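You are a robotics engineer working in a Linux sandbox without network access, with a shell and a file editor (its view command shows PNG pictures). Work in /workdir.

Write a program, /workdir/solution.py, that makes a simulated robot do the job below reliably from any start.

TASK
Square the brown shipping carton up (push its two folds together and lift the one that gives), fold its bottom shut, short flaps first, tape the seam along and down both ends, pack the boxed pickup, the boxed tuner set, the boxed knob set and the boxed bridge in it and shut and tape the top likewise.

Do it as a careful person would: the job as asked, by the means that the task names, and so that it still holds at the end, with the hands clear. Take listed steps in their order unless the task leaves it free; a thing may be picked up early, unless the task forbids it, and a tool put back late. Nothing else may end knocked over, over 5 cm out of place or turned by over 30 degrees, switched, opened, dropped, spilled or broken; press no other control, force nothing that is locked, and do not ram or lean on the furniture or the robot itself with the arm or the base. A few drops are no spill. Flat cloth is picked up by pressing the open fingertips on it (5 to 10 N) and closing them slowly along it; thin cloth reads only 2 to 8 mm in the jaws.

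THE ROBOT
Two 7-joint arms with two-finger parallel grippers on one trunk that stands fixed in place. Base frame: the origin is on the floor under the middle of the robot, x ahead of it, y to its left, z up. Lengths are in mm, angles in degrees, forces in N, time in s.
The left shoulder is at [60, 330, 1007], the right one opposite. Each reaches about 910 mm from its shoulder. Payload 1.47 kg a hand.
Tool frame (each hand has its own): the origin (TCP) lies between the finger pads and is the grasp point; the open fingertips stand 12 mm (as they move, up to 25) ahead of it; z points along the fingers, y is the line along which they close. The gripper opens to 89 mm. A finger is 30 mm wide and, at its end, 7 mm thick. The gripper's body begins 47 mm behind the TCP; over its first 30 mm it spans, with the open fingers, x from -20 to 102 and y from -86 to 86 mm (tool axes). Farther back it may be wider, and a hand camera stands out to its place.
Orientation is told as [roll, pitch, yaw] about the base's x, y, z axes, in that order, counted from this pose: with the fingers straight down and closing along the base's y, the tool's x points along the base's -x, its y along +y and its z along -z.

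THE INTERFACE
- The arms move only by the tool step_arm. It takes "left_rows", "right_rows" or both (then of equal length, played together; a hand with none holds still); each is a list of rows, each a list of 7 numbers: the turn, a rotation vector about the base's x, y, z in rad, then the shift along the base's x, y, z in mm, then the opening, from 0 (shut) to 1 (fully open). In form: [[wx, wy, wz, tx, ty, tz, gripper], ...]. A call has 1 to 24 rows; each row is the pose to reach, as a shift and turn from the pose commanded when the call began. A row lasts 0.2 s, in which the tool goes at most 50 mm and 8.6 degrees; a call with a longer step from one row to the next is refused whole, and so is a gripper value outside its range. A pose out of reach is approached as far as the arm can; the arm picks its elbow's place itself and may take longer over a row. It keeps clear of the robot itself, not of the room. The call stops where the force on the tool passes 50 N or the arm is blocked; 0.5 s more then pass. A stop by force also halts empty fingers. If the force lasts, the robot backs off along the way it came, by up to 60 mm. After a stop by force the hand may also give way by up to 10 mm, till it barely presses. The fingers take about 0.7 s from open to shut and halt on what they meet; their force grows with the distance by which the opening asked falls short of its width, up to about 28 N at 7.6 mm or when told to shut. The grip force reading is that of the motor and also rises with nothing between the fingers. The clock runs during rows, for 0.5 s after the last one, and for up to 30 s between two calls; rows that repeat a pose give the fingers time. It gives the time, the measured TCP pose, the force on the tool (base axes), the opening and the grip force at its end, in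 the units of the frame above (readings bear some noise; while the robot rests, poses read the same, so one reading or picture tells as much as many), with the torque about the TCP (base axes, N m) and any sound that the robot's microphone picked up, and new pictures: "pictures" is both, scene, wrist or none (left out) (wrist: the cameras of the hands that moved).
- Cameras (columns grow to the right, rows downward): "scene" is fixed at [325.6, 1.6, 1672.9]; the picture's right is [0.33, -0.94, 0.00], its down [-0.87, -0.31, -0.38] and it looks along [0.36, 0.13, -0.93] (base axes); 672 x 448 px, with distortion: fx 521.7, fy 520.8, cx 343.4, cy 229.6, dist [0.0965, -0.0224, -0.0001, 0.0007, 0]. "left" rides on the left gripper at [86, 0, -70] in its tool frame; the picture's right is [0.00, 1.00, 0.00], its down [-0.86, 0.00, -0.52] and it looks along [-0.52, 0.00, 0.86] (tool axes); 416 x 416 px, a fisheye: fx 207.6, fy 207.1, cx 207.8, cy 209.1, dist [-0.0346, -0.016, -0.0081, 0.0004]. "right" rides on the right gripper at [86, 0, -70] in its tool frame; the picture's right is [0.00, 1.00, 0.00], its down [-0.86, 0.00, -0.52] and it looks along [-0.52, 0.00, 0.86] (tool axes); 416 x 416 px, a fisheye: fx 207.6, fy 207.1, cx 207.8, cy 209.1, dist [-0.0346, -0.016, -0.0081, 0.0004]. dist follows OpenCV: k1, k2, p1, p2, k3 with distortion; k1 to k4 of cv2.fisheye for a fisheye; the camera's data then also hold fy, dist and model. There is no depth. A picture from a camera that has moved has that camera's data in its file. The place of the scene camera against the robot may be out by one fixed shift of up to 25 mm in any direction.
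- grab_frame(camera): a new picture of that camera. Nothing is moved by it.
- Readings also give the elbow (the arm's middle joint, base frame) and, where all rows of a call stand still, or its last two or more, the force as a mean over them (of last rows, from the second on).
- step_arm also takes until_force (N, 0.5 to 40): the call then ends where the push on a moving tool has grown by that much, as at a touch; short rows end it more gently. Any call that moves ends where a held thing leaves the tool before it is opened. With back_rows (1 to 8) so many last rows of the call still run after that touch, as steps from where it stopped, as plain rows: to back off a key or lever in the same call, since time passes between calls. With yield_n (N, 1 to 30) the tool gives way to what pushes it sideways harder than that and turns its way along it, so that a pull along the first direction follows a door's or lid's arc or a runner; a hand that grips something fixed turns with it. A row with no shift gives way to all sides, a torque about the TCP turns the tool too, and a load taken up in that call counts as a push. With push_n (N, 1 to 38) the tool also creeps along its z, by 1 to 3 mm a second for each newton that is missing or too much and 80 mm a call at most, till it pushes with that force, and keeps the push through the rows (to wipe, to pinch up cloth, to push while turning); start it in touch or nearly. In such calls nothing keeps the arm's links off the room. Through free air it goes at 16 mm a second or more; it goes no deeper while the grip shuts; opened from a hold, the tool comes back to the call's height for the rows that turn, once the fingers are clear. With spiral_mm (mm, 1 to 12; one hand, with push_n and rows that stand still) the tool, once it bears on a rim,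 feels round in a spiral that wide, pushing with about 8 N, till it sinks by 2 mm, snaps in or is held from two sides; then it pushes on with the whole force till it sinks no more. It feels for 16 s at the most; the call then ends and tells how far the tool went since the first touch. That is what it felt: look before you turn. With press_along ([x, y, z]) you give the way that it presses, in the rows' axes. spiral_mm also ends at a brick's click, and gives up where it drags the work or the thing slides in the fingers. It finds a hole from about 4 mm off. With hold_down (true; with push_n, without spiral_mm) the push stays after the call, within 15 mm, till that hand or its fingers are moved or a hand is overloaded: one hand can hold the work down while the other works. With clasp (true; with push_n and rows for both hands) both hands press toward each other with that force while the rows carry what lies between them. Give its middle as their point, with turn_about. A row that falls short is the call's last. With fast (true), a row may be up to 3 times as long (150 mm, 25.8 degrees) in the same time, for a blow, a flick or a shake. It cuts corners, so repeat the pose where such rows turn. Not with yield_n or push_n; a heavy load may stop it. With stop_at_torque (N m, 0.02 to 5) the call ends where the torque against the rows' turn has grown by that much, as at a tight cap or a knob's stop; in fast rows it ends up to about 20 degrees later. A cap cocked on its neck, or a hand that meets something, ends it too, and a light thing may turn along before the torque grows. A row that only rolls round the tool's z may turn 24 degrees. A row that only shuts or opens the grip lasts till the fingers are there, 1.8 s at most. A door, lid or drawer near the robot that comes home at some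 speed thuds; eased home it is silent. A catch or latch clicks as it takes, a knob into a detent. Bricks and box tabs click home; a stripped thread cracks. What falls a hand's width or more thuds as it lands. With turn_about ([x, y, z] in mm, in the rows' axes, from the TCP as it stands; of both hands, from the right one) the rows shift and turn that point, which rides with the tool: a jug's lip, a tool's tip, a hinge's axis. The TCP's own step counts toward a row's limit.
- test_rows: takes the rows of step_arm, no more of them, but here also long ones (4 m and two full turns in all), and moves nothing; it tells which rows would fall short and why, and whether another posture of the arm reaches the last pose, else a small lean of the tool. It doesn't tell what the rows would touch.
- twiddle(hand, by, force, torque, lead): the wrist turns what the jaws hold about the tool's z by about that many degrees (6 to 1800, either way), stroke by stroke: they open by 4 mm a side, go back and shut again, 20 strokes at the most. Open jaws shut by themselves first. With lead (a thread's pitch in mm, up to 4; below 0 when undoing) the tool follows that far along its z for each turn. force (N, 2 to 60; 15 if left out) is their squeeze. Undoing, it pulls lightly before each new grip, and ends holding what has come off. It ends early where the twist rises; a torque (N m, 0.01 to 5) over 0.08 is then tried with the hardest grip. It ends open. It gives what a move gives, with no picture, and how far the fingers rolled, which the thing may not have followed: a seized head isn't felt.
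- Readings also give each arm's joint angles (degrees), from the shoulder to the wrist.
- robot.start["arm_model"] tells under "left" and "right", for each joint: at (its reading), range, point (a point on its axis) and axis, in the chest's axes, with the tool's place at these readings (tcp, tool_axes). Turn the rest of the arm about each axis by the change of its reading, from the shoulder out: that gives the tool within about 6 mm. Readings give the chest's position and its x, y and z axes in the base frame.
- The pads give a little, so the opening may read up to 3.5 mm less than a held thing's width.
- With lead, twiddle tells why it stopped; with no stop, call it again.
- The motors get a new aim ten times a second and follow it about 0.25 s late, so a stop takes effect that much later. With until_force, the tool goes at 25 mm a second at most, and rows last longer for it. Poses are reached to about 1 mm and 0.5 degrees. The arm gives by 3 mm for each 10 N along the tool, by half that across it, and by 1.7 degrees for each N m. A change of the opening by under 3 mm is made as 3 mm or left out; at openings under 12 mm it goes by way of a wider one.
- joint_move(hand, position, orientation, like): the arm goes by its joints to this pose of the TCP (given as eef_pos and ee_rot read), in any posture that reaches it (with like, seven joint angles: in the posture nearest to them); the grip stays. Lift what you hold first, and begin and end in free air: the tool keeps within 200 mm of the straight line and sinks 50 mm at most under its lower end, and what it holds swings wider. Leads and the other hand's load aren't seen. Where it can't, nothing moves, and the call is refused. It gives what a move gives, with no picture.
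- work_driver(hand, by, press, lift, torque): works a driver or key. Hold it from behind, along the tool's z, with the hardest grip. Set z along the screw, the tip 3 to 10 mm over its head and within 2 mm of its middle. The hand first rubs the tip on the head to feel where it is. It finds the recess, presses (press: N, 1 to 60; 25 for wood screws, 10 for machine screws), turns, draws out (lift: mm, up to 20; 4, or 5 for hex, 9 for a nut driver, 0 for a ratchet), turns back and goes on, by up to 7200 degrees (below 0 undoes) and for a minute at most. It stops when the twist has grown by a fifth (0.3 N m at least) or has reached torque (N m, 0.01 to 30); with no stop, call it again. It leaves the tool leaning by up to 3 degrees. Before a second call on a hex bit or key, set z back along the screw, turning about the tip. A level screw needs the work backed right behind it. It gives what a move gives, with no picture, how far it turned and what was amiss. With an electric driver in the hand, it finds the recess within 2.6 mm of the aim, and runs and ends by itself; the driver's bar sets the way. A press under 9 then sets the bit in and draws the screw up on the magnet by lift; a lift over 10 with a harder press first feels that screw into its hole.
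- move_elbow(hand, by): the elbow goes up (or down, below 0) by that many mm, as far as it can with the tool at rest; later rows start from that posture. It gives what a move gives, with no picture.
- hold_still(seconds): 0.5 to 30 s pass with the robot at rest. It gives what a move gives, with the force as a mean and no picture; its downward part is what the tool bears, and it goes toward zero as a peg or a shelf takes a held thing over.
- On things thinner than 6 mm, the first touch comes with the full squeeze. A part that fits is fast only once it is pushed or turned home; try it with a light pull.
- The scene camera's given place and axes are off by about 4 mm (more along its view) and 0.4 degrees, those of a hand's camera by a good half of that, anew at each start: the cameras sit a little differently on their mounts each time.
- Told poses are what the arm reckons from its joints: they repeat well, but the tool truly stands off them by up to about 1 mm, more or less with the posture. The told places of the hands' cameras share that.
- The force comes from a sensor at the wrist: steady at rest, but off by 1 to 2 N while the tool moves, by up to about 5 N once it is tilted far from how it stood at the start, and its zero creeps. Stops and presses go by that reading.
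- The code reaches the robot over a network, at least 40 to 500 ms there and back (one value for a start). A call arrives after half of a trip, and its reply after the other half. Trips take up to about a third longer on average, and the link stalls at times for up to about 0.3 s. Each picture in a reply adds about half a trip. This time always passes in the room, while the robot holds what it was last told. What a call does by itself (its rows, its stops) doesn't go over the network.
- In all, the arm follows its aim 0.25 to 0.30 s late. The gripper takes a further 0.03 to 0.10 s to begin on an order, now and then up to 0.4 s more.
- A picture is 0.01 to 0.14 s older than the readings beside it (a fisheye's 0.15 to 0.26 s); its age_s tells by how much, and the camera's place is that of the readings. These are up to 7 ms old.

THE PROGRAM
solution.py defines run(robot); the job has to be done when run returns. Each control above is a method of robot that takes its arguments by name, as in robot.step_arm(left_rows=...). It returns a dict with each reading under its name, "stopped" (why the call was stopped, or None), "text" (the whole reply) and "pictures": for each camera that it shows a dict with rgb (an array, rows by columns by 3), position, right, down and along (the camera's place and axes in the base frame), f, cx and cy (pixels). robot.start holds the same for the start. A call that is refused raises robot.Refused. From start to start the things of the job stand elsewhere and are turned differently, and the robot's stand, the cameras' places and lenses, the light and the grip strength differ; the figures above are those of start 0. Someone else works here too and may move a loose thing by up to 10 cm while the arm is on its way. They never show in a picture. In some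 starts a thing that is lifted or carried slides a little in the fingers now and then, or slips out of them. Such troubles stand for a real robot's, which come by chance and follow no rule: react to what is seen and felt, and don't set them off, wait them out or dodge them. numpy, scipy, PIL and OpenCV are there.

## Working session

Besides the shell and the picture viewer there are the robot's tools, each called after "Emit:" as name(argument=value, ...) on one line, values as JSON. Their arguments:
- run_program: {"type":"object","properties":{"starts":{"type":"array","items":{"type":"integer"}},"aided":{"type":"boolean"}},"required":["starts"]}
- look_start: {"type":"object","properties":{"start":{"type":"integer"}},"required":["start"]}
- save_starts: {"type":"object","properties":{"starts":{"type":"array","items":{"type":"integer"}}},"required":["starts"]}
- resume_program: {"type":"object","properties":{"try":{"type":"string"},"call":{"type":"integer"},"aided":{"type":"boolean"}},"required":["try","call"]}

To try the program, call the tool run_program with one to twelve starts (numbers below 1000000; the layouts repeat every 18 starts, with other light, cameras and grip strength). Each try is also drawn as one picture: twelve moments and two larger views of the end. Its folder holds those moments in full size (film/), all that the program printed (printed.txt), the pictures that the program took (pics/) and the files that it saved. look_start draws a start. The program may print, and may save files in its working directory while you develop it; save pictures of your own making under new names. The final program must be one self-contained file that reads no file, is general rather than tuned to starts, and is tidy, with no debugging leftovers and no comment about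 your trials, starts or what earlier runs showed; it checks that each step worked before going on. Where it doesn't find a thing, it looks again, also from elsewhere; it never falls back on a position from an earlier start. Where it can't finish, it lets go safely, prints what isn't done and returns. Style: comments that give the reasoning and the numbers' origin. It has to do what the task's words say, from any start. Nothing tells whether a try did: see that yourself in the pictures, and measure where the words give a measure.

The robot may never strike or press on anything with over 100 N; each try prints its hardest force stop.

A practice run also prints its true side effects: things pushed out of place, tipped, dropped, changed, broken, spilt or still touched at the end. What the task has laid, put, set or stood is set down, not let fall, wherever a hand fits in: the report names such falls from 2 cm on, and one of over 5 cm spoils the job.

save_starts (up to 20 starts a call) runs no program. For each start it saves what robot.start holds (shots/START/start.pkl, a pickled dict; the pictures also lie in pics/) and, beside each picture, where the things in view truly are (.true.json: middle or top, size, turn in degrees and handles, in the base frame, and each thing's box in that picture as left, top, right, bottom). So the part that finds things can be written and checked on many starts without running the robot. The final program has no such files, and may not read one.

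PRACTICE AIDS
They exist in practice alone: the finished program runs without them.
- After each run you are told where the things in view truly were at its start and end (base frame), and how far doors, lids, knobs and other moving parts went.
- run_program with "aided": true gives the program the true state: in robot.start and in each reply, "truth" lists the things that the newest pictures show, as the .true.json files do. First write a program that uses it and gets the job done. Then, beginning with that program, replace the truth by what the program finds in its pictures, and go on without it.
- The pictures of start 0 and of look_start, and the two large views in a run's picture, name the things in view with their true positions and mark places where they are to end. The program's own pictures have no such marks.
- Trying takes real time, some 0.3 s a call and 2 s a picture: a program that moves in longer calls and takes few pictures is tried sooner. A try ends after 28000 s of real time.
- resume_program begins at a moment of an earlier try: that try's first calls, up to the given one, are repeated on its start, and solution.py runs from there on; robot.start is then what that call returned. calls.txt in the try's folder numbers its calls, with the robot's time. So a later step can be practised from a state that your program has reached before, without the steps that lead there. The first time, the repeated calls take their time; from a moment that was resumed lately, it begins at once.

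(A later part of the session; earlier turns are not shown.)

```bash
cd /workdir && cat src/p3_steps.py | head -420
```

```text
# ------------------------------------------------------------------ the carton

def press(arms, hand, normal, force, free, stiffness, limit=12.0):
    """Go on against a surface until it pushes back with about `force`.

    `free` is the force read in free air. Tells how far the hand had to go.
    """
    gone = 0.0
    for _ in range(6):
        missing = force - (arms.force(hand) - free) @ normal
        if abs(missing) < 0.25 * force:
            return gone
        step = float(np.clip(missing / stiffness, -4, 4))
        gone += step
        if abs(gone) > limit:
            break
        arms.move(**{hand: shifted(arms.aim[hand], -step * normal)})
    raise Trouble('the %s hand does not feel the surface where it was seen' % hand)


def on_top(flat, side, height):
    return tips(flat.at(0, 110 * side, height), leaning(side * flat.u), 0.7)


def beside_fold(flat, side, height):
    return tips(flat.at(0, (FLAT_WIDE + 8) * side, height), leaning(side * flat.u), 0.7, -PAD)


def slide_flat(arms, flat, goal):
    """Press on the flat carton's walls and take it along: pads grip twice as well as the table."""
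    # Along the line in which they close, the fingers give and creep by about 10 mm.
    goal = Place(*(goal.c + np.clip((goal.c - flat.c) @ flat.e, -10, 10) * flat.e), goal.yaw)
    free = {h: arms.force(h) for h in HANDS}
    arms.both(lambda s: on_top(flat, s, 2 * BOARD), mm=6)
    for h in HANDS:
        press(arms, h, Z, 7, free[h], 3)
    height = {side: arms.aim[h].p[2] - tip_length(0.7) - TABLE for h, side in HANDS.items()}
    arms.both(lambda s: [on_top(flat.towards(goal, k / 4), s, height[s]) for k in range(1, 5)], mm=10, degrees=2)
    arms.both(lambda s: on_top(goal, s, 60), mm=15)


def clasp(place, pitch, half):
    """Fingertips on both long walls, `half` from the middle, the hands pitched about u."""
    def pose(side):
        # Leaning out by 35 degrees clears the flaps. Pitched back, a hand also has to lean out
        # further than its shoulder lies, or it comes in line with its forearm and the wrist locks.
        out = side * place.u
        reach = from_shoulder('left' if side > 0 else 'right', place.c)
        most = np.clip(bearing((reach @ place.e, -reach @ out)) + 2, 35, 58)
        R = leaning(out, np.interp(pitch, [-25, 0], [most, 35]), up=cos(pitch) * Z + sin(pitch) * place.e)
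        return tips(place.c + half * out, R, 0.7, edge=-PAD)
    return pose


SQUEEZE = HALF_WIDE - 5     # the arms' give makes 5 mm about 10 N, ten times the carton's weight
TURN_HEIGHT = TABLE + 175   # the flaps' corners swing 165 round the middle of the walls


def pitches(back_at, ahead_at):
    """(strain, pitch back, pitch ahead) for a quarter turn between two places.

    Pitched back too far, a hand comes in line with its forearm; pitched ahead
    too far, it is out of reach.
    """
    def cost(back):
        return sum(strain(hand, clasp(place, pitch, SQUEEZE)(side)) for hand, side in HANDS.items()
                   for place, pitch in ((back_at, back), (ahead_at, back + 90))) + 0.01 * abs(back + 25)
    return min((cost(back), back, back + 90) for back in range(-50, -4, 5))


def lying_place(flat, mirror):
    """Where squaring up leaves the carton, on a short wall."""
    return Place(*flat.at(0, 25 * mirror, HALF_LONG), flat.yaw)


def quarter_turn(arms, start, goal, first, last):
    """Clasp the carton at `start`, lift it, pitch it and set it down at `goal`."""
    def through(steps, **speed):
        arms.both(lambda s: [clasp(*step)(s) for step in steps], **speed)

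    through([(start, first, SQUEEZE)], mm=4)
    arms.clasping = True
    carried = [(start.towards(goal, k / 15).raised(TURN_HEIGHT + 30 * sin(12 * k)), first + (last - first) * k / 15,
                SQUEEZE) for k in range(16)]
    through(carried + [(goal.raised(goal.c[2] + 12), last, SQUEEZE)], mm=20)
    down = goal.raised(goal.c[2] - 3)
    through([(down, last, SQUEEZE)], mm=4)
    arms.clasping = False
    through([(down, last, HALF_WIDE + 6), (down, last, HALF_WIDE + 25)], mm=7)


def square_up(arms, flat, mirror, goal):
    """Open the flat carton to a tube and stand it at `goal`, bottom up.

    `mirror` is 1 where the short panel on top lies to the left, else -1.
    The carton is a four-bar linkage. Pushed together, both folds rise round the
    crease beneath. Its creases keep only about 0.6 of a bend, so they are bent
    on to 135 degrees before the tube is rolled on to a short wall.
    """
    u = mirror * flat.u

    def folds(opened, tilt, squeeze, sink, long_lean, short_lean, shift):
        crease = flat.c + (shift - 30) * u + 3 * Z
        give = 3 * min(1, opened / 60) - squeeze
        long = crease + 210 * (cos(tilt) * u + sin(tilt) * Z) + give * u
        short = crease + 150 * (sin(opened - tilt) * Z - cos(opened - tilt) * u) - give * u
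        long[2] = max(long[2] - sink / 3, TABLE + 2)
        short[2] = max(short[2] - sink, TABLE + 2 + 2 * PAD * sin(short_lean))
        return {mirror: tips(long, leaning(u, long_lean), 0.7, -PAD),
                -mirror: tips(short, leaning(-u, short_lean), 0.7, -PAD)}

    def through(stages, **speed):
        arms.both(lambda s: [folds(*stage)[s] for stage in stages], **speed)

    def span():
        return norm(arms.pose('left').p - arms.pose('right').p)

    def push():
        return (arms.force('left') - arms.force('right')) @ flat.u / 2

    if arms.both(lambda s: beside_fold(flat, s, 2), mm=5, until=6):
        raise Trouble('a finger came down on something beside the folds')
    # Lying flat, the linkage is near its dead point. It starts to give, slowly, at 25 to
    # 38 N once the folds are free to rise. A millimetre a side adds up to 3 N.
    squeeze = 17
    for _ in range(4):
        through([(0, 0, squeeze, 0, 0, 0, 0)], mm=5)
        if push() > 30:
            break
        squeeze += min(4, (34 - push()) / 2)
    flat_span = span()
    through([(opened, opened * 5 / 12, squeeze, 0, 0, 0, 0) for opened in (3, 6, 6, 6, 6, 6, 8, 10, 12, 12, 12, 15, 18)])
    squeeze -= 4        # which the folds' own way makes up for
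    for _ in range(10):
        through([(24, 10, squeeze, 0, 0, 0, 0)] * 4)
        if span() < flat_span - 5:      # 8 mm at 24 degrees
            break
        squeeze += float(np.clip((44 - push()) / 4, 0, 2.5))
    else:
        through([(0, 0, 10, 0, 0, 0, 0), (0, 0, -8, 0, 0, 0, 0)], mm=6)
        raise Trouble('the folds did not give')
    through([(30, 12.5, 10, 3, 0, 0, 0), (36, 15, 5, 6, 0, 0, 0),
             (42, 18, 3, 7, 0, 0, 0), (60, 26, 2, 8, 4, 4, 15), (75, 33, 2, 9, 8, 8, 30), (90, 41, 2, 10, 12, 12, 50),
             (105, 50, 2, 10, 12, 12, 70), (120, 59, 2, 10, 12, 12, 90), (135, 68, 2, 10, 12, 12, 110),
             (137, 69, 2, 10, 12, 12, 110)], mm=20, degrees=4)
    through([(135, 76, 2, 10, 12, 22, 120), (126, 82, 2, 10, 12, 28, 125), (116, 87, 2, 10, 12, 32, 130)],
            mm=20, degrees=4)
    through([(108, 89, 2, 10, 12, 32, 130), (100, 90, 2, 10, 12, 32, 130), (95, 90, 2, 10, 12, 32, 130)],
            mm=20, degrees=4)
    # It would sag the way it came, so the hand on that side stays while the other moves up.
    free = 'right' if mirror == 1 else 'left'
    arms.move(mm=4, **{free: shifted(arms.aim[free], 15 * Z - 25 * u)})
    # The other's fingers rest in the notch of the corner. They step out faster than the wall follows.
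    notch = arms.aim[OTHER[free]]
    arms.move(**{OTHER[free]: [shifted(notch, out * u + up * Z) for out, up in ((10, 2), (10, 2), (10, -14), (4, -14))]})
    lying = lying_place(flat, mirror)
    first, last = pitches(*(lying, goal)[::mirror])[1:][::mirror]
    steps = [(60, 0.2, 82, 100), (40, 0.45, 81, 100), (20, 0.7, 80, 95), (0, 1, 80, 90)]
    arms.both(lambda s: [clasp(lying.raised(lying.c[2] + up), share * first, guard if s == mirror else other)(s)
                         for up, share, guard, other in steps], mm=20, degrees=5)
    quarter_turn(arms, lying, goal, first, last)


def turn_over(arms, carton, goal):
    """Two quarter turns, holding the walls 20 mm from their middle towards the open top.

    That keeps the hands above the gun and the boxes when the carton stands low.
    """
    _, last, first = pitches(goal, carton)
    lying = Place(*goal.at(-30)[:2], TABLE + HALF_LONG, goal.yaw)
    for start, end in ((carton.raised(ON_FLAPS - 20), lying), (lying, goal.raised(UPRIGHT + 20))):
        arms.both(lambda s: [clasp(start.raised(start.c[2] + 70), 20, HALF_WIDE + 40)(s),
                             clasp(start, first, HALF_WIDE + 12)(s)], mm=25)
        quarter_turn(arms, start, end, first, last)


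def slide_carton(arms, carton, goal):
    """Clasp the upright carton and slide it over the table."""
    start, end = carton.raised(UPRIGHT + 20), goal.raised(UPRIGHT + 20)
    arms.both(lambda s: [clasp(start.raised(UPRIGHT + 170), 0, HALF_WIDE + 40)(s),
                         clasp(start, 0, HALF_WIDE + 12)(s)], mm=25)
    arms.both(clasp(start, 0, SQUEEZE), mm=4)
    arms.both(lambda s: [clasp(start.towards(end, k / 3), 0, SQUEEZE)(s) for k in (1, 2, 3)], mm=12, degrees=3)
    arms.both(lambda s: [clasp(end, 0, HALF_WIDE + off)(s) for off in (6, 25)], mm=7)


def on_flap(carton, out, hinge, rise_, angle, along):
    """A point on the outside of a flap bent in by `angle`, and the normal there."""
    normal = cos(angle) * out + sin(angle) * Z
    point = carton.c + hinge * out + rise_ * Z + along * (cos(angle) * Z - sin(angle) * out)
    return point + BOARD / 2 * normal, normal


def end_hands(carton):
    """The hand for each end of the carton: the far one goes to the nearer arm."""
    return {1: 'left', -1: 'right'} if carton.c[1] > 0 else {1: 'right', -1: 'left'}


def fold_short_flaps(arms, carton, starts, deepest):
    """Bend in one short flap and then the other, the free hand backing the light carton.

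    They keep about half of a bend, so they go well past flat.
    """
    hands = end_hands(carton)
    # Both lean back, for reach and to miss each other; the near one as far as its flap lets it.
    backing = {1: leaning(carton.e, -8), -1: leaning(carton.e, -45)}

    def flap(end, angle, along, off=0):
        point, normal = on_flap(carton, end * carton.e, SHORT_HINGE, SHORT_RISE, angle, along)
        lean = -15 if end > 0 else np.interp(angle, [LA, 125], [LB, -25])
        R = leaning(carton.e, lean) if end > 0 else turn(carton.e, -LO * HANDS[hands[end]]) @ leaning(carton.e, lean)
        return touching(point + off * normal, normal, R, 0.0)

    def wall(end, off, up=0):
        return touching(carton.at(end * (HALF_LONG + off), 0, 30 + up), end * carton.e, backing[end], 0.0)

    def aside(end, pose):
        return shifted(pose, 110 * HANDS[hands[end]] * carton.u)

    def fold(end):
        start = starts[end]
        way = [flap(end, a, 62) for a in np.linspace(start, max(60, start), 8)]
        arms.move(mm=12, **{hands[end]: way})
        # From here on the push is mostly downward. The way back follows the same arc,
        # because going straight up would drag the carton along.
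        way = [flap(end, a, 62 - (a - 60) / 10) for a in np.linspace(max(60, start), deepest[end], 8)]
        arms.move(mm=12, **{hands[end]: way + way[-1:] * 3, hands[-end]: wall(-end, 30)})
        arms.move(mm=20, **{hands[end]: way[::-2] + [flap(end, 40, 62), flap(end, 10, 80, 10)]})

    first = flap(1, starts[1], 62, 18)
    arms.move(**{hands[1]: [aside(1, flap(1, 0, 115, 20)), shifted(first, 25 * Z), first],
                 hands[-1]: [aside(-1, wall(-1, 50, 130)), wall(-1, 30, 30), wall(-1, 12)]})
    arms.move(mm=6, **{hands[-1]: wall(-1, 1)})
    fold(1)
    arms.move(mm=25, **{hands[1]: [wall(1, 18, 50), wall(1, 12)],
                        hands[-1]: [flap(-1, 0, 40, 35), flap(-1, starts[-1], 62, 15)]})
    arms.move(mm=6, **{hands[1]: wall(1, 2)})
    fold(-1)
    arms.move(**{hands[end]: aside(end, flap(end, 0, 115, 20)) for end in (1, -1)})


def fold_long_flaps(arms, carton, starts):
    """Crease the long flaps one after the other while the short ones are held down."""
    def edge(side, angle, up):
        point, _ = on_flap(carton, side * carton.u, LONG_HINGE, LONG_RISE, angle, LONG_FLAP)
        return tips(point + up * Z, leaning(side * carton.u, 15 + max(0, angle) * 2 / 3), 0.7, edge=-4)

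    def face(side, angle, along, off=0):
        point, normal = on_flap(carton, side * carton.u, LONG_HINGE, LONG_RISE, angle, along)
        return touching(point + off * normal, normal, leaning(side * carton.u, 45), 0.7)

    def crease(hand, start):
        # Pushed on its face, the flap would shove the light carton away. Pressed
        # on its top edge, it folds with little push to the side.
        side = HANDS[hand]
        angles = np.linspace(start, max(45, start), 12)
        arms.move(mm=12, **{hand: [edge(side, start, 6)] + [edge(side, angle, -3.5) for angle in angles]})
        arms.move(mm=12, **{hand: [face(side, *step) for step in ((55, 66), (65, 60), (75, 56), (85, 54), (95, 54))]})

    def over_short_flaps(height):
        return tips(carton.at(0, 32, SHORT_RISE + height), leaning(carton.u), 1.0)

    arms.move(left=[over_short_flaps(130), over_short_flaps(60)],
              right=[edge(-1, starts[1], 60), edge(-1, starts[1], 20)])
    arms.move(mm=10, left=over_short_flaps(2))
    crease('right', starts[1])
    # The right flap now holds the short ones, and the right hand the carton.
    arms.move(left=[over_short_flaps(115), edge(1, starts[0], 40), edge(1, starts[0], 20)])
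    crease('left', starts[0])
    arms.both(lambda s: [face(s, angle, 54) for angle in (75, 60, 45, 30)] + [face(s, 20, 90, 50)], mm=20)


def holding_pose(carton, height):
    """A finger over each long flap at the near end, 30 mm from the seam.

    The hand leans away to the near left, which leaves the far half to the gun.
    """
    return tips(carton.at(-57, 0, LID + height), leaning(turn(Z, 129) @ carton.e, 45), 1.0, edge=PAD)


def hold_shut(arms, carton):
    """The left hand holds both long flaps down."""
    above = holding_pose(carton, 70)
    # Leaning sideways first keeps the hand out of line with its forearm, where the wrist is singular.
    arms.move(left=[Pose(above.p + 40 * Z, leaning(carton.u, 45)), above])
    free = arms.force('left')
    arms.move(mm=10, left=holding_pose(carton, -4))
    press(arms, 'left', Z, 11, free, 2)


# ------------------------------------------------------------------ the gun

# The gun's pitch: the angle from the seam ahead of it (towards the robot) up to
# its handle. The blade meets the surface under the roller from 47 degrees on
# where the roller runs down a wall, so it passes the near wall at less.
FAR_PITCH, NEAR_PITCH = 102, 35


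def gun_pose(roller, e, pitch):
    """The pose of a gun that stands on edge with its roller's middle at `roller`."""
    x = cos(pitch) * e - sin(pitch) * Z
    R = axes(np.cross(Z, e), x)
    return Pose(roller - R @ ROLLER, R)


def gun_grasp(place):
    return Pose(place.c + 2 * Z, leaning(place.e), 0.55)


class Gun:
    """The tape gun, from when the right hand takes it until it is put back."""

    def __init__(self, arms, eyes):
        self.arms, self.eyes = arms, eyes
        self.home = None        # where it was first found
        self.seat = None        # its pose in the tool frame
        self.carton = None      # what it is working on

    def move(self, poses, **speed):
        """Move the gun, rather than the hand, through the poses."""
        turns = [pose.R @ self.seat.R.T for pose in poses]
        self.arms.move(right=[Pose(pose.p - R @ self.seat.p, R) for pose, R in zip(poses, turns)], **speed)

    def check_seat(self, most=math.inf):
        """See how it now sits in the jaws; its roller may have strayed by `most` mm."""
        seat = self.eyes.gun_seat(self.seat)
        self.seat = seat or self.seat
        strayed = norm(self.seat.p + self.seat.R @ ROLLER - ROLLER) if seat else math.inf
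        if strayed > most:
            raise Trouble('the gun has slid in the jaws')

    @staticmethod
    def rolling_up(place):
        """From lying to upright. Lifted flat, its weight would swing it down in the
        jaws, so it is first rolled up on the table over the rim of its roller."""
        pivot = place.at(0, -ROLLER[1] - ROLLER_RADIUS, -GUN_HALF - 2)
        rolled = [Pose(pivot + turn(place.e, a) @ (place.c - pivot), turn(place.e, a) @ leaning(place.e))
                  for a in (0, 5, 15, 25, 35, 45, 55, 70)]
        return rolled[:-1] + [Pose(rolled[-2].p + 30 * Z, rolled[-1].R), gun_pose(place.at(150, -10, 90), place.e, 30)]

    def take(self, place):
        arms = self.arms
        if arms.move(mm=5, until=6, right=gun_grasp(place)):
            raise Trouble('the fingers came down on the gun')
        arms.grip('right', 0.0)
        if abs(arms.width('right') - 2 * HANDLE_HALF + 2) > 3:
            arms.grip('right', 0.55)
            raise Trouble("the jaws did not find the gun's handle")
        arms.holding['right'] = 'gun'
        self.home, self.seat, self.carton = self.home or place, Pose(2 * Z, np.eye(3)), None
        self.move(self.rolling_up(place)[1:], mm=25, degrees=5)

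    def put_back(self):
        if self.carton:
            self.lift_off()
        way = self.rolling_up(self.home)[::-1]
        self.move([shifted(way[0], 60 * Z), way[0]])
        self.check_seat()
        self.move(way[1:], mm=20, degrees=5)
        self.arms.holding['right'] = None
        self.arms.grip('right', 0.55)
        self.arms.move(right=shifted(self.arms.aim['right'], 120 * Z))

    def lift_off(self):
        """From anywhere along the strip: off the wall, up, and away to the right."""
        hand, carton = self.arms.aim['right'], self.carton
        along, _, up = (hand.p + hand.R @ (self.seat.p + self.seat.R @ ROLLER) - carton.c) @ carton.R
        clear = shifted(hand, 18 * np.sign(along) * (abs(along) > HALF_LONG - 10) * carton.e)
        self.arms.move(mm=6, right=clear)
        self.arms.move(mm=30, right=within_reach('right', shifted(clear, max(0, LID + 55 - up) * Z)))
        self.move([gun_pose(carton.at(20, -190, LID + 70), carton.e, 45)], mm=30)
        self.carton = None

    def tape(self, carton):
        """One strip: up the far wall, along the seam, down the near wall, cut."""
        arms, e = self.arms, carton.e
        error = np.zeros(3)     # what the roller felt: where the carton is, against where it was seen

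        def roller(along, up, pitch, facing, force):
            """The roller on the carton at (along, up), where its surface is turned by
            `facing` from the far wall's (0) over the top's (90) to the near wall's (180)."""
            normal = cos(facing) * e + sin(facing) * Z
            pose = gun_pose(carton.at(along, 0, up) + ROLLER_RADIUS * normal + error, e, pitch)
            # Arm and grip give at the roller: 1.6 N/mm along the gun and 0.59 across
            # it, and the gun's own weight lowers it by up to 3 mm.
            x, y = pose.R[:, 0], pose.R[:, 1]
            return shifted(pose, -force * (x * (normal @ x) / 1.6 + y * (normal @ y) / 0.59) - 3 * cos(pitch) * y)

        def feel(facing, pitch, force):
            """Press on with this force. On the top that corrects the height, elsewhere the place along the seam."""
            normal = cos(facing) * e + sin(facing) * Z
            across = sin(pitch + facing) ** 2
            gone = press(arms, 'right', normal, force, free, 1 / (across / 0.59 + (1 - across) / 1.6))
            error[:] -= gone * (Z if facing == 90 else e / cos(facing))
            return abs(gone)

        def behind(aside, height):
            return touching(carton.at(50, aside, top + height), Z, leaning(carton.u, 30), 0.6)

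        top, foot = LID, LID - 50
        self.move([gun_pose(carton.at(150, -120, top + 10), e, 75), gun_pose(carton.at(140, -20, top), e, 95)],
                  mm=30, degrees=6)
        self.carton = carton
        self.check_seat(18)
        self.move([roller(HALF_LONG + 14, foot, FAR_PITCH, 0, 0)], mm=20)
        self.check_seat(18)
        free = arms.force('right')
        self.move([roller(HALF_LONG, foot, FAR_PITCH, 0, 4.5)], mm=4)
        feel(0, FAR_PITCH, 4.5)
        self.move([roller(HALF_LONG, top - 8, 100, 0, 4.5)], mm=8)
        if 'rip' not in arms.heard:
            raise Trouble('no tape came off the roll')
        self.move([roller(HALF_LONG, top - 2, 100, 0, 4.5)]
                  + [roller(HALF_LONG - 1, top, 100 - f / 3, f, 4.5 + f / 45) for f in range(15, 91, 15)]
                  + [roller(35, top, 64, 90, 6.5)], mm=8, degrees=4)
        self.check_seat(45)
        feel(90, 64, 6.5)
        # The tape now holds the flaps. The left hand makes way for the gun and then
```

```bash
cd /workdir && sed -n 420,560p src/p3_steps.py
```

```text
        # The tape now holds the flaps. The left hand makes way for the gun and then
        # holds the carton behind it, on the seam, so that the roller can't turn it.
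        held = arms.aim['left']
        arms.move(left=[shifted(held, 40 * Z + 20 * carton.u), shifted(held, 50 * Z + 110 * carton.u), behind(130, 50)])
        self.move([roller(-30, top, 52, 90, 6), roller(-90, top, 42, 90, 5.5)], mm=10, degrees=4)
        arms.move(left=[behind(8, 30), behind(8, 12)])
        unloaded = arms.force('left')
        arms.move(mm=5, left=behind(8, -6))
        press(arms, 'left', Z, 15, unloaded, 2.5)
        feel(90, 42, 5.5)
        # Pushed up, the roller gives way towards the top, so under load it would hang on
        # the near edge. It goes round ever more lightly, and presses on again just below.
        self.move([roller(1 - HALF_LONG, top, 45 - facing / 18, facing, force)
                   for facing, force in ((90, 5), (105, 4), (120, 3), (135, 2), (150, 1), (165, 0))]
                  + [roller(-HALF_LONG - 3, top - 5, NEAR_PITCH, 180, 0)], mm=5, degrees=4)
        for _ in range(3):      # again, if the roller was found off the wall at the foot
            self.move([roller(-HALF_LONG, top - 7, NEAR_PITCH, 180, 5)], mm=6)
            feel(180, NEAR_PITCH, 5)
            self.move([roller(-HALF_LONG, foot, NEAR_PITCH, 180, 5)], mm=6)
            if feel(180, NEAR_PITCH, 5) < 3:
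                break
        for pitch in (48, 55, 60, 65):
            self.move([roller(-HALF_LONG, foot, pitch, 180, 5)], degrees=3)
            if 'snap' in arms.heard:
                break
        else:
            raise Trouble('the blade did not cut the tape')
        self.lift_off()
        arms.move(left=behind(60, 80))


# ------------------------------------------------------------------ the boxes

GRIP_DEPTH = 15     # the knuckles of a hand that sets a box on the floor are then level with the hinges
HAND_BACK = 60      # a box's end sticks out this far behind the fingers, just beyond the hand's back
INSIDE_LONG = HALF_LONG - BOARD
CEILING = UPRIGHT + SHORT_RISE - BOARD / 2      # the underside of the shut short flaps
CARRY_HEIGHT = 1000.0


def slide_box(arms, hand, first, last):
    """Press on a box's top and take it along."""
    free = arms.force(hand)
    arms.move(mm=5, **{hand: shifted(first, -2 * Z)})
    press(arms, hand, Z, 6, free, 2.2)
    arms.move(mm=12, **{hand: shifted(arms.aim[hand], last.p - first.p)})
    arms.move(**{hand: [shifted(last, 20 * Z), over(hand, last)]})


def over(hand, pose, height=CARRY_HEIGHT):
    return within_reach(hand, shifted(pose, (height - pose.p[2]) * Z))


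def grasp_box(arms, hand, box, grasp):
    wide = box.size[1]
    if arms.move(mm=5, until=5, **{hand: grasp}):
        raise Trouble('the fingers came down on the ' + box.name)
    arms.grip(hand, (wide - 5.5) / JAWS)        # about 20 N, which spares the thin card
    if abs(arms.width(hand) - wide) > 3.5:
        arms.grip(hand, grasp.grip)
        raise Trouble('the jaws did not find the ' + box.name)
    arms.holding[hand] = box.name
    lifted = Pose(grasp.p, grasp.R)
    arms.move(mm=25, **{hand: [shifted(lifted, 60 * Z), over(hand, lifted)]})


def return_box(arms, hand, grasp):
    """Set a held box down where it was taken."""
    held = Pose(grasp.p, grasp.R)
    arms.move(**{hand: over(hand, arms.aim[hand])})
    arms.move(**{hand: arms.swing(hand, over(hand, held)) + [shifted(held, 40 * Z)]})
    arms.move(mm=5, until=5, **{hand: shifted(held, -3 * Z)})
    arms.holding[hand] = None
    arms.grip(hand, grasp.grip)


def stack_pose(carton, size, end, level, gap):
    """The hand's pose that sets a box on `level`, `gap` from the wall at that end.

    The camera is over the carton's middle. Between the rigid walls the knuckles
    let the jaws open to 54 mm, and to 57 with the hand 14 degrees askew, which
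    the 52 mm pickup needs to come free.
    """
    _, wide, high = size
    skew = 14 if wide > 51 else 0
    point = carton.at(end * (INSIDE_LONG - gap - HAND_BACK * cos(skew) - wide / 2 * sin(skew)))
    point[2] = level + high - GRIP_DEPTH
    R = leaning(turn(Z, skew) @ (-end * carton.e))
    return Pose(tips(point, R, wide / JAWS).p, R)


def entry_pose(seat, level):
    """Over the seat, with the box 12 mm above the open flaps."""
    return shifted(seat, (UPRIGHT + LONG_RISE + LONG_FLAP + 12 - level) * Z)


def set_box(arms, hand, box, carton, end, level, slack):
    """Lower the box until it is borne, at most `slack` over `level`, and let go.

    Tells on what level it rests, or None if it met something higher up and is still held.
    """
    wide = box.size[1]
    clear = stack_pose(carton, box.size, end, level, 14)
    # The two lower boxes leave 10 mm between them only if each lies against its end
    # wall. So each is moved up to the wall, which at worst pushes the carton a little.
    seat = stack_pose(carton, box.size, end, level, -2 if level < FLOOR + 10 else 5)
    arms.move(mm=20, **{hand: entry_pose(clear, level)})
    if not arms.move(mm=8, until=6, **{hand: shifted(clear, max(FLOOR + 50 - level, 15) * Z)}):
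        arms.move(mm=5, **{hand: shifted(seat, max(FLOOR + 46 - level, 12) * Z)})
        arms.move(mm=5, until=6, **{hand: shifted(seat, -12 * Z)})
    short = arms.pose(hand).p[2] - seat.p[2]
    if short > slack:
        arms.move(mm=15, **{hand: entry_pose(arms.aim[hand], level + short)})
        return None
    arms.holding[hand] = None
    arms.grip(hand, (wide + 3.3) / JAWS)
    arms.move(mm=8, **{hand: shifted(arms.aim[hand], 24 * Z)})
    # Once the fingers are over the box they shut, which draws the knuckles in from the flaps.
    arms.grip(hand, min(0.3, (wide - 8) / JAWS))
    if arms.width(hand) > wide - 5:
        arms.holding[hand] = box.name
        raise Trouble('the %s came up with the fingers' % box.name)
    arms.move(mm=20, **{hand: [shifted(arms.aim[hand], -14 * end * carton.e + 20 * Z), over(hand, clear)]})
    # Up to 14 mm come from the box sitting lower in the jaws, not from what it rests on.
    return level + short * (short > 14)
```

```bash
cd /workdir && cat src/p4_run.py
```

```text
# ------------------------------------------------------------------ the job

# Places (x, y of the left hand, lean ahead) from which the two cameras together see the whole bench.
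VIEWPOINTS = (520, 200, 0), (600, 150, 25), (430, 300, 0)


def viewpoint(x, y, lean):
    return lambda side: Pose(np.array([x, y * side, 1060.0]), turn(Y, -lean) @ leaning(side * Y), 1.0)


def end_view(carton, end, hand):
    """A pose from which a camera sees the tape on an end wall."""
    out = HANDS[hand] * carton.u
    if end > 0:
        return within_reach(hand, Pose(carton.at(125, 0, LID + 60) + 70 * out, leaning(out + carton.e), 1.0))
    return Pose(carton.at(-195, 0, LID + 65), turn(carton.u, -25) @ leaning(out + 0.1 * carton.e), 1.0)


class Job:
    """The steps in their order. Each is checked by sight, and tried again if it has not worked."""

    def __init__(self, robot):
        self.arms = Arms(robot)
        self.eyes = Eyes(robot, self.arms)
        self.gun = Gun(self.arms, self.eyes)
        self.bench, self.unseen = None, set()
        self.flat = self.site = self.carton = None      # where the carton lies, where it is to stand, where it stands
        self.flaps, self.views = OPEN, []               # the last look at the standing carton
        self.levels = {1: FLOOR, -1: FLOOR}             # the top of the stack at each end
        self.grasp = self.seat = None                   # where the box in work was taken, and where it was left
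        self.strips = 0                                 # strips laid on this seam without trouble

    def steps(self):
        """(what, how, check) of each step."""
        def shutting(end):
            return [('fold the short %s flaps' % end, self.fold_short, partial(self.creased, ('far', 'near'), 36)),
                    ('fold the long %s flaps' % end, self.fold_long, partial(self.creased, ('left', 'right'), 28)),
                    ('tape the %s' % end, self.tape, self.taped)]

        return [('square the carton up', self.square, self.stands), *shutting('bottom'),
                ('turn the carton over', self.turn_over, self.upright),
                *(('pack the ' + name, partial(self.pack, name), partial(self.packed, name)) for name in BOXES),
                *shutting('top'), ('put the gun back', self.restore_gun, self.gun_at_home)]

    def achieve(self, what, how, check):
        def attempt(action):
            try:
                return action()
            except Trouble as trouble:
                print('Trying to %s: %s.' % (what, trouble))
                self.let_go()
                self.survey()
                return False

        for _ in range(5):
            attempt(how)
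            if attempt(check):
                return
        raise Trouble('five tries to %s failed' % what)

    def let_go(self):
        """Set down whatever is held, and take both hands up."""
        arms = self.arms
        for _ in range(3):
            try:
                if arms.clasping:
                    arms.clasping = False
                    arms.move(mm=5, until=5, **{h: shifted(pose, -120 * Z) for h, pose in arms.aim.items()})
                if arms.holding['right'] == 'gun':
                    self.gun.put_back()
                for hand in HANDS:
                    if arms.holding[hand]:
                        return_box(arms, hand, self.grasp)
                arms.move(mm=8, **{h: shifted(pose, -25 * pose.R[:, 2]) for h, pose in arms.aim.items() if pose.p[2] < 1000})
                self.rise()
                return
            except Trouble as trouble:
                print('Letting go: %s.' % trouble)

    # Looking

    def rise(self):
        height = (self.carton.c[2] if self.carton else ON_FLAPS) + LONG_RISE + LONG_FLAP + 40
        self.arms.move(**{h: over(h, pose, height) for h, pose in self.arms.aim.items() if pose.p[2] < height - 1})

    def travel(self, pose):
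        """Both hands go up over the flaps, and on to `pose(side)`."""
        self.rise()
        self.arms.move(**{h: self.arms.swing(h, pose(side)) for h, side in HANDS.items()})
        for hand in HANDS:
            self.arms.elbow_up(hand)

    def wake(self):
        first = viewpoint(*VIEWPOINTS[0])
        for hand, side in HANDS.items():
            self.arms.joint_move(hand, first(side))
        self.arms.both(first)
        for hand in HANDS:
            self.eyes.calibrate(hand)
        self.survey()
        self.need(*self.unseen)

    def survey(self):
        """Find all that lies on the bench, from one viewpoint after another as long as something is missing."""
        views = []
        standing = [self.carton.corners(HALF_LONG, HALF_WIDE, LONG_RISE + LONG_FLAP)] if self.carton else []
        self.unseen = {'gun', *(self.bench.boxes if self.bench else BOXES), *(() if self.carton else ['carton'])}
        for point in VIEWPOINTS:
            self.travel(viewpoint(*point))
            views += self.eyes.views(standing)
            self.bench = self.bench or find_bench(views)
            if self.bench:
                self.unseen = {name for name in self.unseen if not self.spot(name, views, self.bench.area)}
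            if not self.unseen:
                return

    def spot(self, name, views, area):
        """Look for a thing in an area, and note and tell where it is seen."""
        bench = self.bench
        if name == 'carton':
            seen = find_flat(views, area, self.flat)
            self.flat = seen or self.flat
        elif name == 'gun':
            seen = find_gun(views, area, bench.gun)
            bench.gun = seen or bench.gun
        else:
            seen = find_box(views, area, name, bench.boxes[name], tumbled=bool(self.grasp))
            bench.boxes[name] = seen or bench.boxes[name]
        return seen

    def need(self, *names):
        missing = sorted(self.unseen.intersection(names))
        if missing:
            raise Trouble('not to be seen: ' + ', '.join(missing))

    def approach(self, name, last, radius, **stops):
        """Go down to a thing, looking at each stop, since someone may move it. Tells just where it is."""
        for poses in zip(*stops.values()):
            self.arms.move(**dict(zip(stops, poses)))
            seen = self.spot(name, [self.eyes.view(hand) for hand in stops], around(last, radius))
            if not seen or seen.off(last) > 12:
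                raise Trouble('the %s is no longer where it was' % name)
        return seen

    def look(self, *states):
        """Look at the standing carton from both sides, or else from above; its flaps may be in these states."""
        last = self.carton
        for pose in (lambda side: Pose(last.at(0, 100 * side, 215), leaning(side * last.u, 25), 1.0),
                     viewpoint(*VIEWPOINTS[0])):
            self.travel(pose)
            if self.see(self.eyes.views(), *states):
                return
        raise Trouble('the carton is not to be seen as it should stand')

    def see(self, views, *states):
        found = find_carton(views, self.carton, states)
        if found:
            (self.carton, self.flaps), self.views = found, views
        return bool(found)

    def bends(self, names):
        return [flap_angle(self.views, self.carton, self.flaps, name) for name in names]

    # The carton

    def square(self):
        arms, self.site = self.arms, None
        for _ in range(5):
            self.need('carton')
            mirror = 1 if self.flat.e[0] > 0 else -1
            flat = Place(*self.flat.c, wrap(self.flat.yaw, 180))
            site = self.bench.taping_place(ON_FLAPS)
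            goal = self.bench.squaring_place(flat, mirror, site)
            stop = on_top if goal.off(flat) > 1 else beside_fold
            arms.both(lambda side: stop(flat, side, 120))
            seen = self.approach('carton', self.flat, 300, **{h: [stop(flat, side, 45)] for h, side in HANDS.items()})
            flat = Place(*seen.c, wrap(seen.yaw, 180))
            arms.both(lambda side: stop(flat, side, 22))
            if stop is beside_fold:
                self.site = site
                square_up(arms, flat, mirror, site)
                return
            slide_flat(arms, flat, goal)
            self.survey()
        raise Trouble('it does not slide to where the fingers have room')

    def stands(self):
        if not self.site:
            return False
        self.carton = self.site
        try:
            self.look(OPEN)
        except Trouble:
            self.carton = None
            raise
        return True

    def fold_short(self):
        if self.carton.c[2] < ON_FLAPS - 1:
            self.shift(self.bench.taping_place(UPRIGHT, self.carton))
        self.look(OPEN, HALF_FOLDED)
        # Over a stack, a flap can go past flat only until its edge comes down on the box.
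        deepest = {end: min(125, 94 + math.degrees(math.asin(min(1, (CEILING - level) / SHORT_FLAP))))
                   for end, level in self.levels.items()}
        fold_short_flaps(self.arms, self.carton, dict(zip((1, -1), self.bends(('far', 'near')))), deepest)

    def fold_long(self):
        self.strips = 0
        fold_long_flaps(self.arms, self.carton, self.bends(('left', 'right')))

    def creased(self, names, least):
        self.look(OPEN, HALF_FOLDED, FOLDED)
        return min(self.bends(names)) > least

    def turn_over(self):
        self.look(SHUT)
        turn_over(self.arms, self.carton, self.site)
        self.carton = self.site.raised(UPRIGHT)

    def upright(self):
        if self.carton.c[2] > UPRIGHT + 1:
            return False
        self.look(OPEN)
        return True

    def shift(self, goal):
        if goal is not self.carton:
            self.look(OPEN)
            slide_carton(self.arms, self.carton, goal)
            self.carton = goal
            self.look(OPEN)

    # The tape

    def fetch_gun(self):
        self.need('gun')
        arms, place = self.arms, self.bench.gun
        above = Pose(place.at(30, 0, 150), leaning(place.e), 0.55)
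        arms.move(right=[Pose(above.p + 100 * Z, leaning(place.e - place.u), 0.55), above])
        arms.elbow_up('right')
        place = self.approach('gun', place, 240, right=[above, shifted(gun_grasp(place), 65 * Z)])
        arms.move(right=shifted(gun_grasp(place), 50 * Z))
        self.gun.take(place)

    def return_gun(self):
        self.gun.put_back()
        if not self.spot('gun', [self.eyes.view('right')], around(self.gun.home, 240)):
            raise Trouble('the gun is not where it was laid')

    def gun_at_home(self):
        return 'gun' not in self.unseen and self.bench.gun.off(self.gun.home) < 30

    def restore_gun(self):
        if not self.gun_at_home():
            self.fetch_gun()
            self.return_gun()

    def tape(self):
        self.look(FOLDED, SHUT)
        hold_shut(self.arms, self.carton)
        if not self.see(self.eyes.views(), SHUT):
            raise Trouble('the flaps are not shut under the hand')
        self.fetch_gun()
        self.gun.tape(self.carton)
        self.strips += 1
        self.return_gun()

    def taped(self):
        self.look(FOLDED, SHUT)
        carton = self.carton
        if self.flaps is not SHUT or not tape_shows(self.views, carton.at(-100, 0, LID), carton.at(100, 0, LID), carton.u):
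            return False
        hands = min((dict(zip((1, -1), order)) for order in itertools.permutations(HANDS)),
                    key=lambda hands: sum(strain(hand, end_view(carton, end, hand)) for end, hand in hands.items()))
        self.arms.move(**{hand: self.arms.swing(hand, end_view(carton, end, hand)) for end, hand in hands.items()})
        ends = [tape_shows([self.eyes.view(hand)], *(carton.at(end * HALF_LONG, 0, LID - down) for down in (6, 38)), carton.u)
                for end, hand in hands.items()]
        # In the walls' shade the tape can be too faint to see. Two strips laid by feel will do then.
        return all(ends) or self.strips > 1

    # The boxes

    def park(self, hand):
        """A hand makes room for the other, and keeps the carton in view."""
        side = HANDS[hand]
        pose = Pose(self.carton.at(-60, 230 * side, 230), leaning(side * self.carton.u, 20), 1.0)
        if norm(pose.p - self.arms.aim[hand].p) > 30:
            self.arms.move(**{hand: self.arms.swing(hand, pose)})

    def fetch(self, name):
        """Grasp a box and lift it, after making room for the hand if need be. Tells which hand has it."""
        arms, bench = self.arms, self.bench
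        for _ in range(10):
            self.need(name)
            box, way = bench.boxes[name], bench.way_to(name, self.carton)
            if not way:
                goal = bench.packing_place(name, self.carton)
                if not goal:
                    break
                self.shift(goal)
                continue
            hand, pose, pulled = way
            self.park(OTHER[hand])
            arms.move(**{hand: arms.swing(hand, over(hand, pose))})
            seen = self.approach(name, box, 130, **{hand: [over(hand, pose, TABLE + 150), shifted(pose, 33 * Z)]})
            pose = moved_with(pose, box, seen)
            arms.move(**{hand: shifted(pose, 28 * Z)})
            if not pulled:
                self.grasp = pose
                grasp_box(arms, hand, seen, pose)
                return hand
            slide_box(arms, hand, pose, pulled)
            if not self.spot(name, [self.eyes.view(hand)], around(seen, 290)):
                self.survey()
        raise Trouble('no hand gets at it')

    def stow(self, hand, box):
        """Set a held box on its own stack or, if something is in the way there, wherever the flaps will shut over it."""
        arms, own = self.arms, BOXES[box.name][1]
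        for end, lenient in ((own, False), (own, True), (-own, True)):
            level = self.levels[end]
            arms.move(**{hand: arms.swing(hand, over(hand, stack_pose(self.carton, box.size, end, level, 14)))})
            held = arms.pose(hand)
            load = held.p + np.array(list(itertools.product((-HAND_BACK, 45), (-28, 28), (8, 50)))) @ held.R.T
            if not self.see(self.eyes.views([load]), OPEN):
                raise Trouble('the carton is not to be seen')
            level = set_box(arms, hand, box, self.carton, end, level, CEILING - 4 - level - box.size[2] if lenient else 14)
            if level:
                return end, level
        raise Trouble('something in the carton is in its way')

    def pack(self, name):
        hand = self.fetch(name)
        try:
            self.seat = (hand, *self.stow(hand, self.bench.boxes[name]))
        except Dropped as drop:
            if self.carton.gap(drop.where[None], HALF_LONG, HALF_WIDE) < 30:
                self.seat = hand, BOXES[name][1], self.levels[BOXES[name][1]]
            raise

    def packed(self, name):
        """The box shows where it was set, or it was last over the carton and is nowhere on the bench."""
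        if not self.seat:
            return False
        (hand, end, level), box, self.seat = self.seat, self.bench.boxes[name], None
        views = self.eyes.views()
        self.see(views, OPEN)
        pose = stack_pose(self.carton, box.size, end, level, 2)
        x, y, _ = pose.p + (box.size[0] / 2 - HAND_BACK) * pose.R[:, 0]
        guesses = (box.at_place(Place(x, y, level + box.size[2] / 2, bearing(pose.R[:, 0]) + half)) for half in (0, 180))
        if best_of((fit_box([views[hand == 'right']], guess, 15, 15) for guess in guesses), 0.55):
            self.levels[end] = level + box.size[2]
        else:
            self.survey()
            if name not in self.unseen:
                return False
        self.grasp = None
        del self.bench.boxes[name]
        return True


def run(robot):
    job = Job(robot)
    to_do = job.steps()
    try:
        job.wake()
        while to_do:
            job.achieve(*to_do[0])
            del to_do[0]
    except Trouble as trouble:
        print('Stopped: %s. Not done: %s.' % (trouble, '; '.join(step[0] for step in to_do)))
    job.let_go()
```

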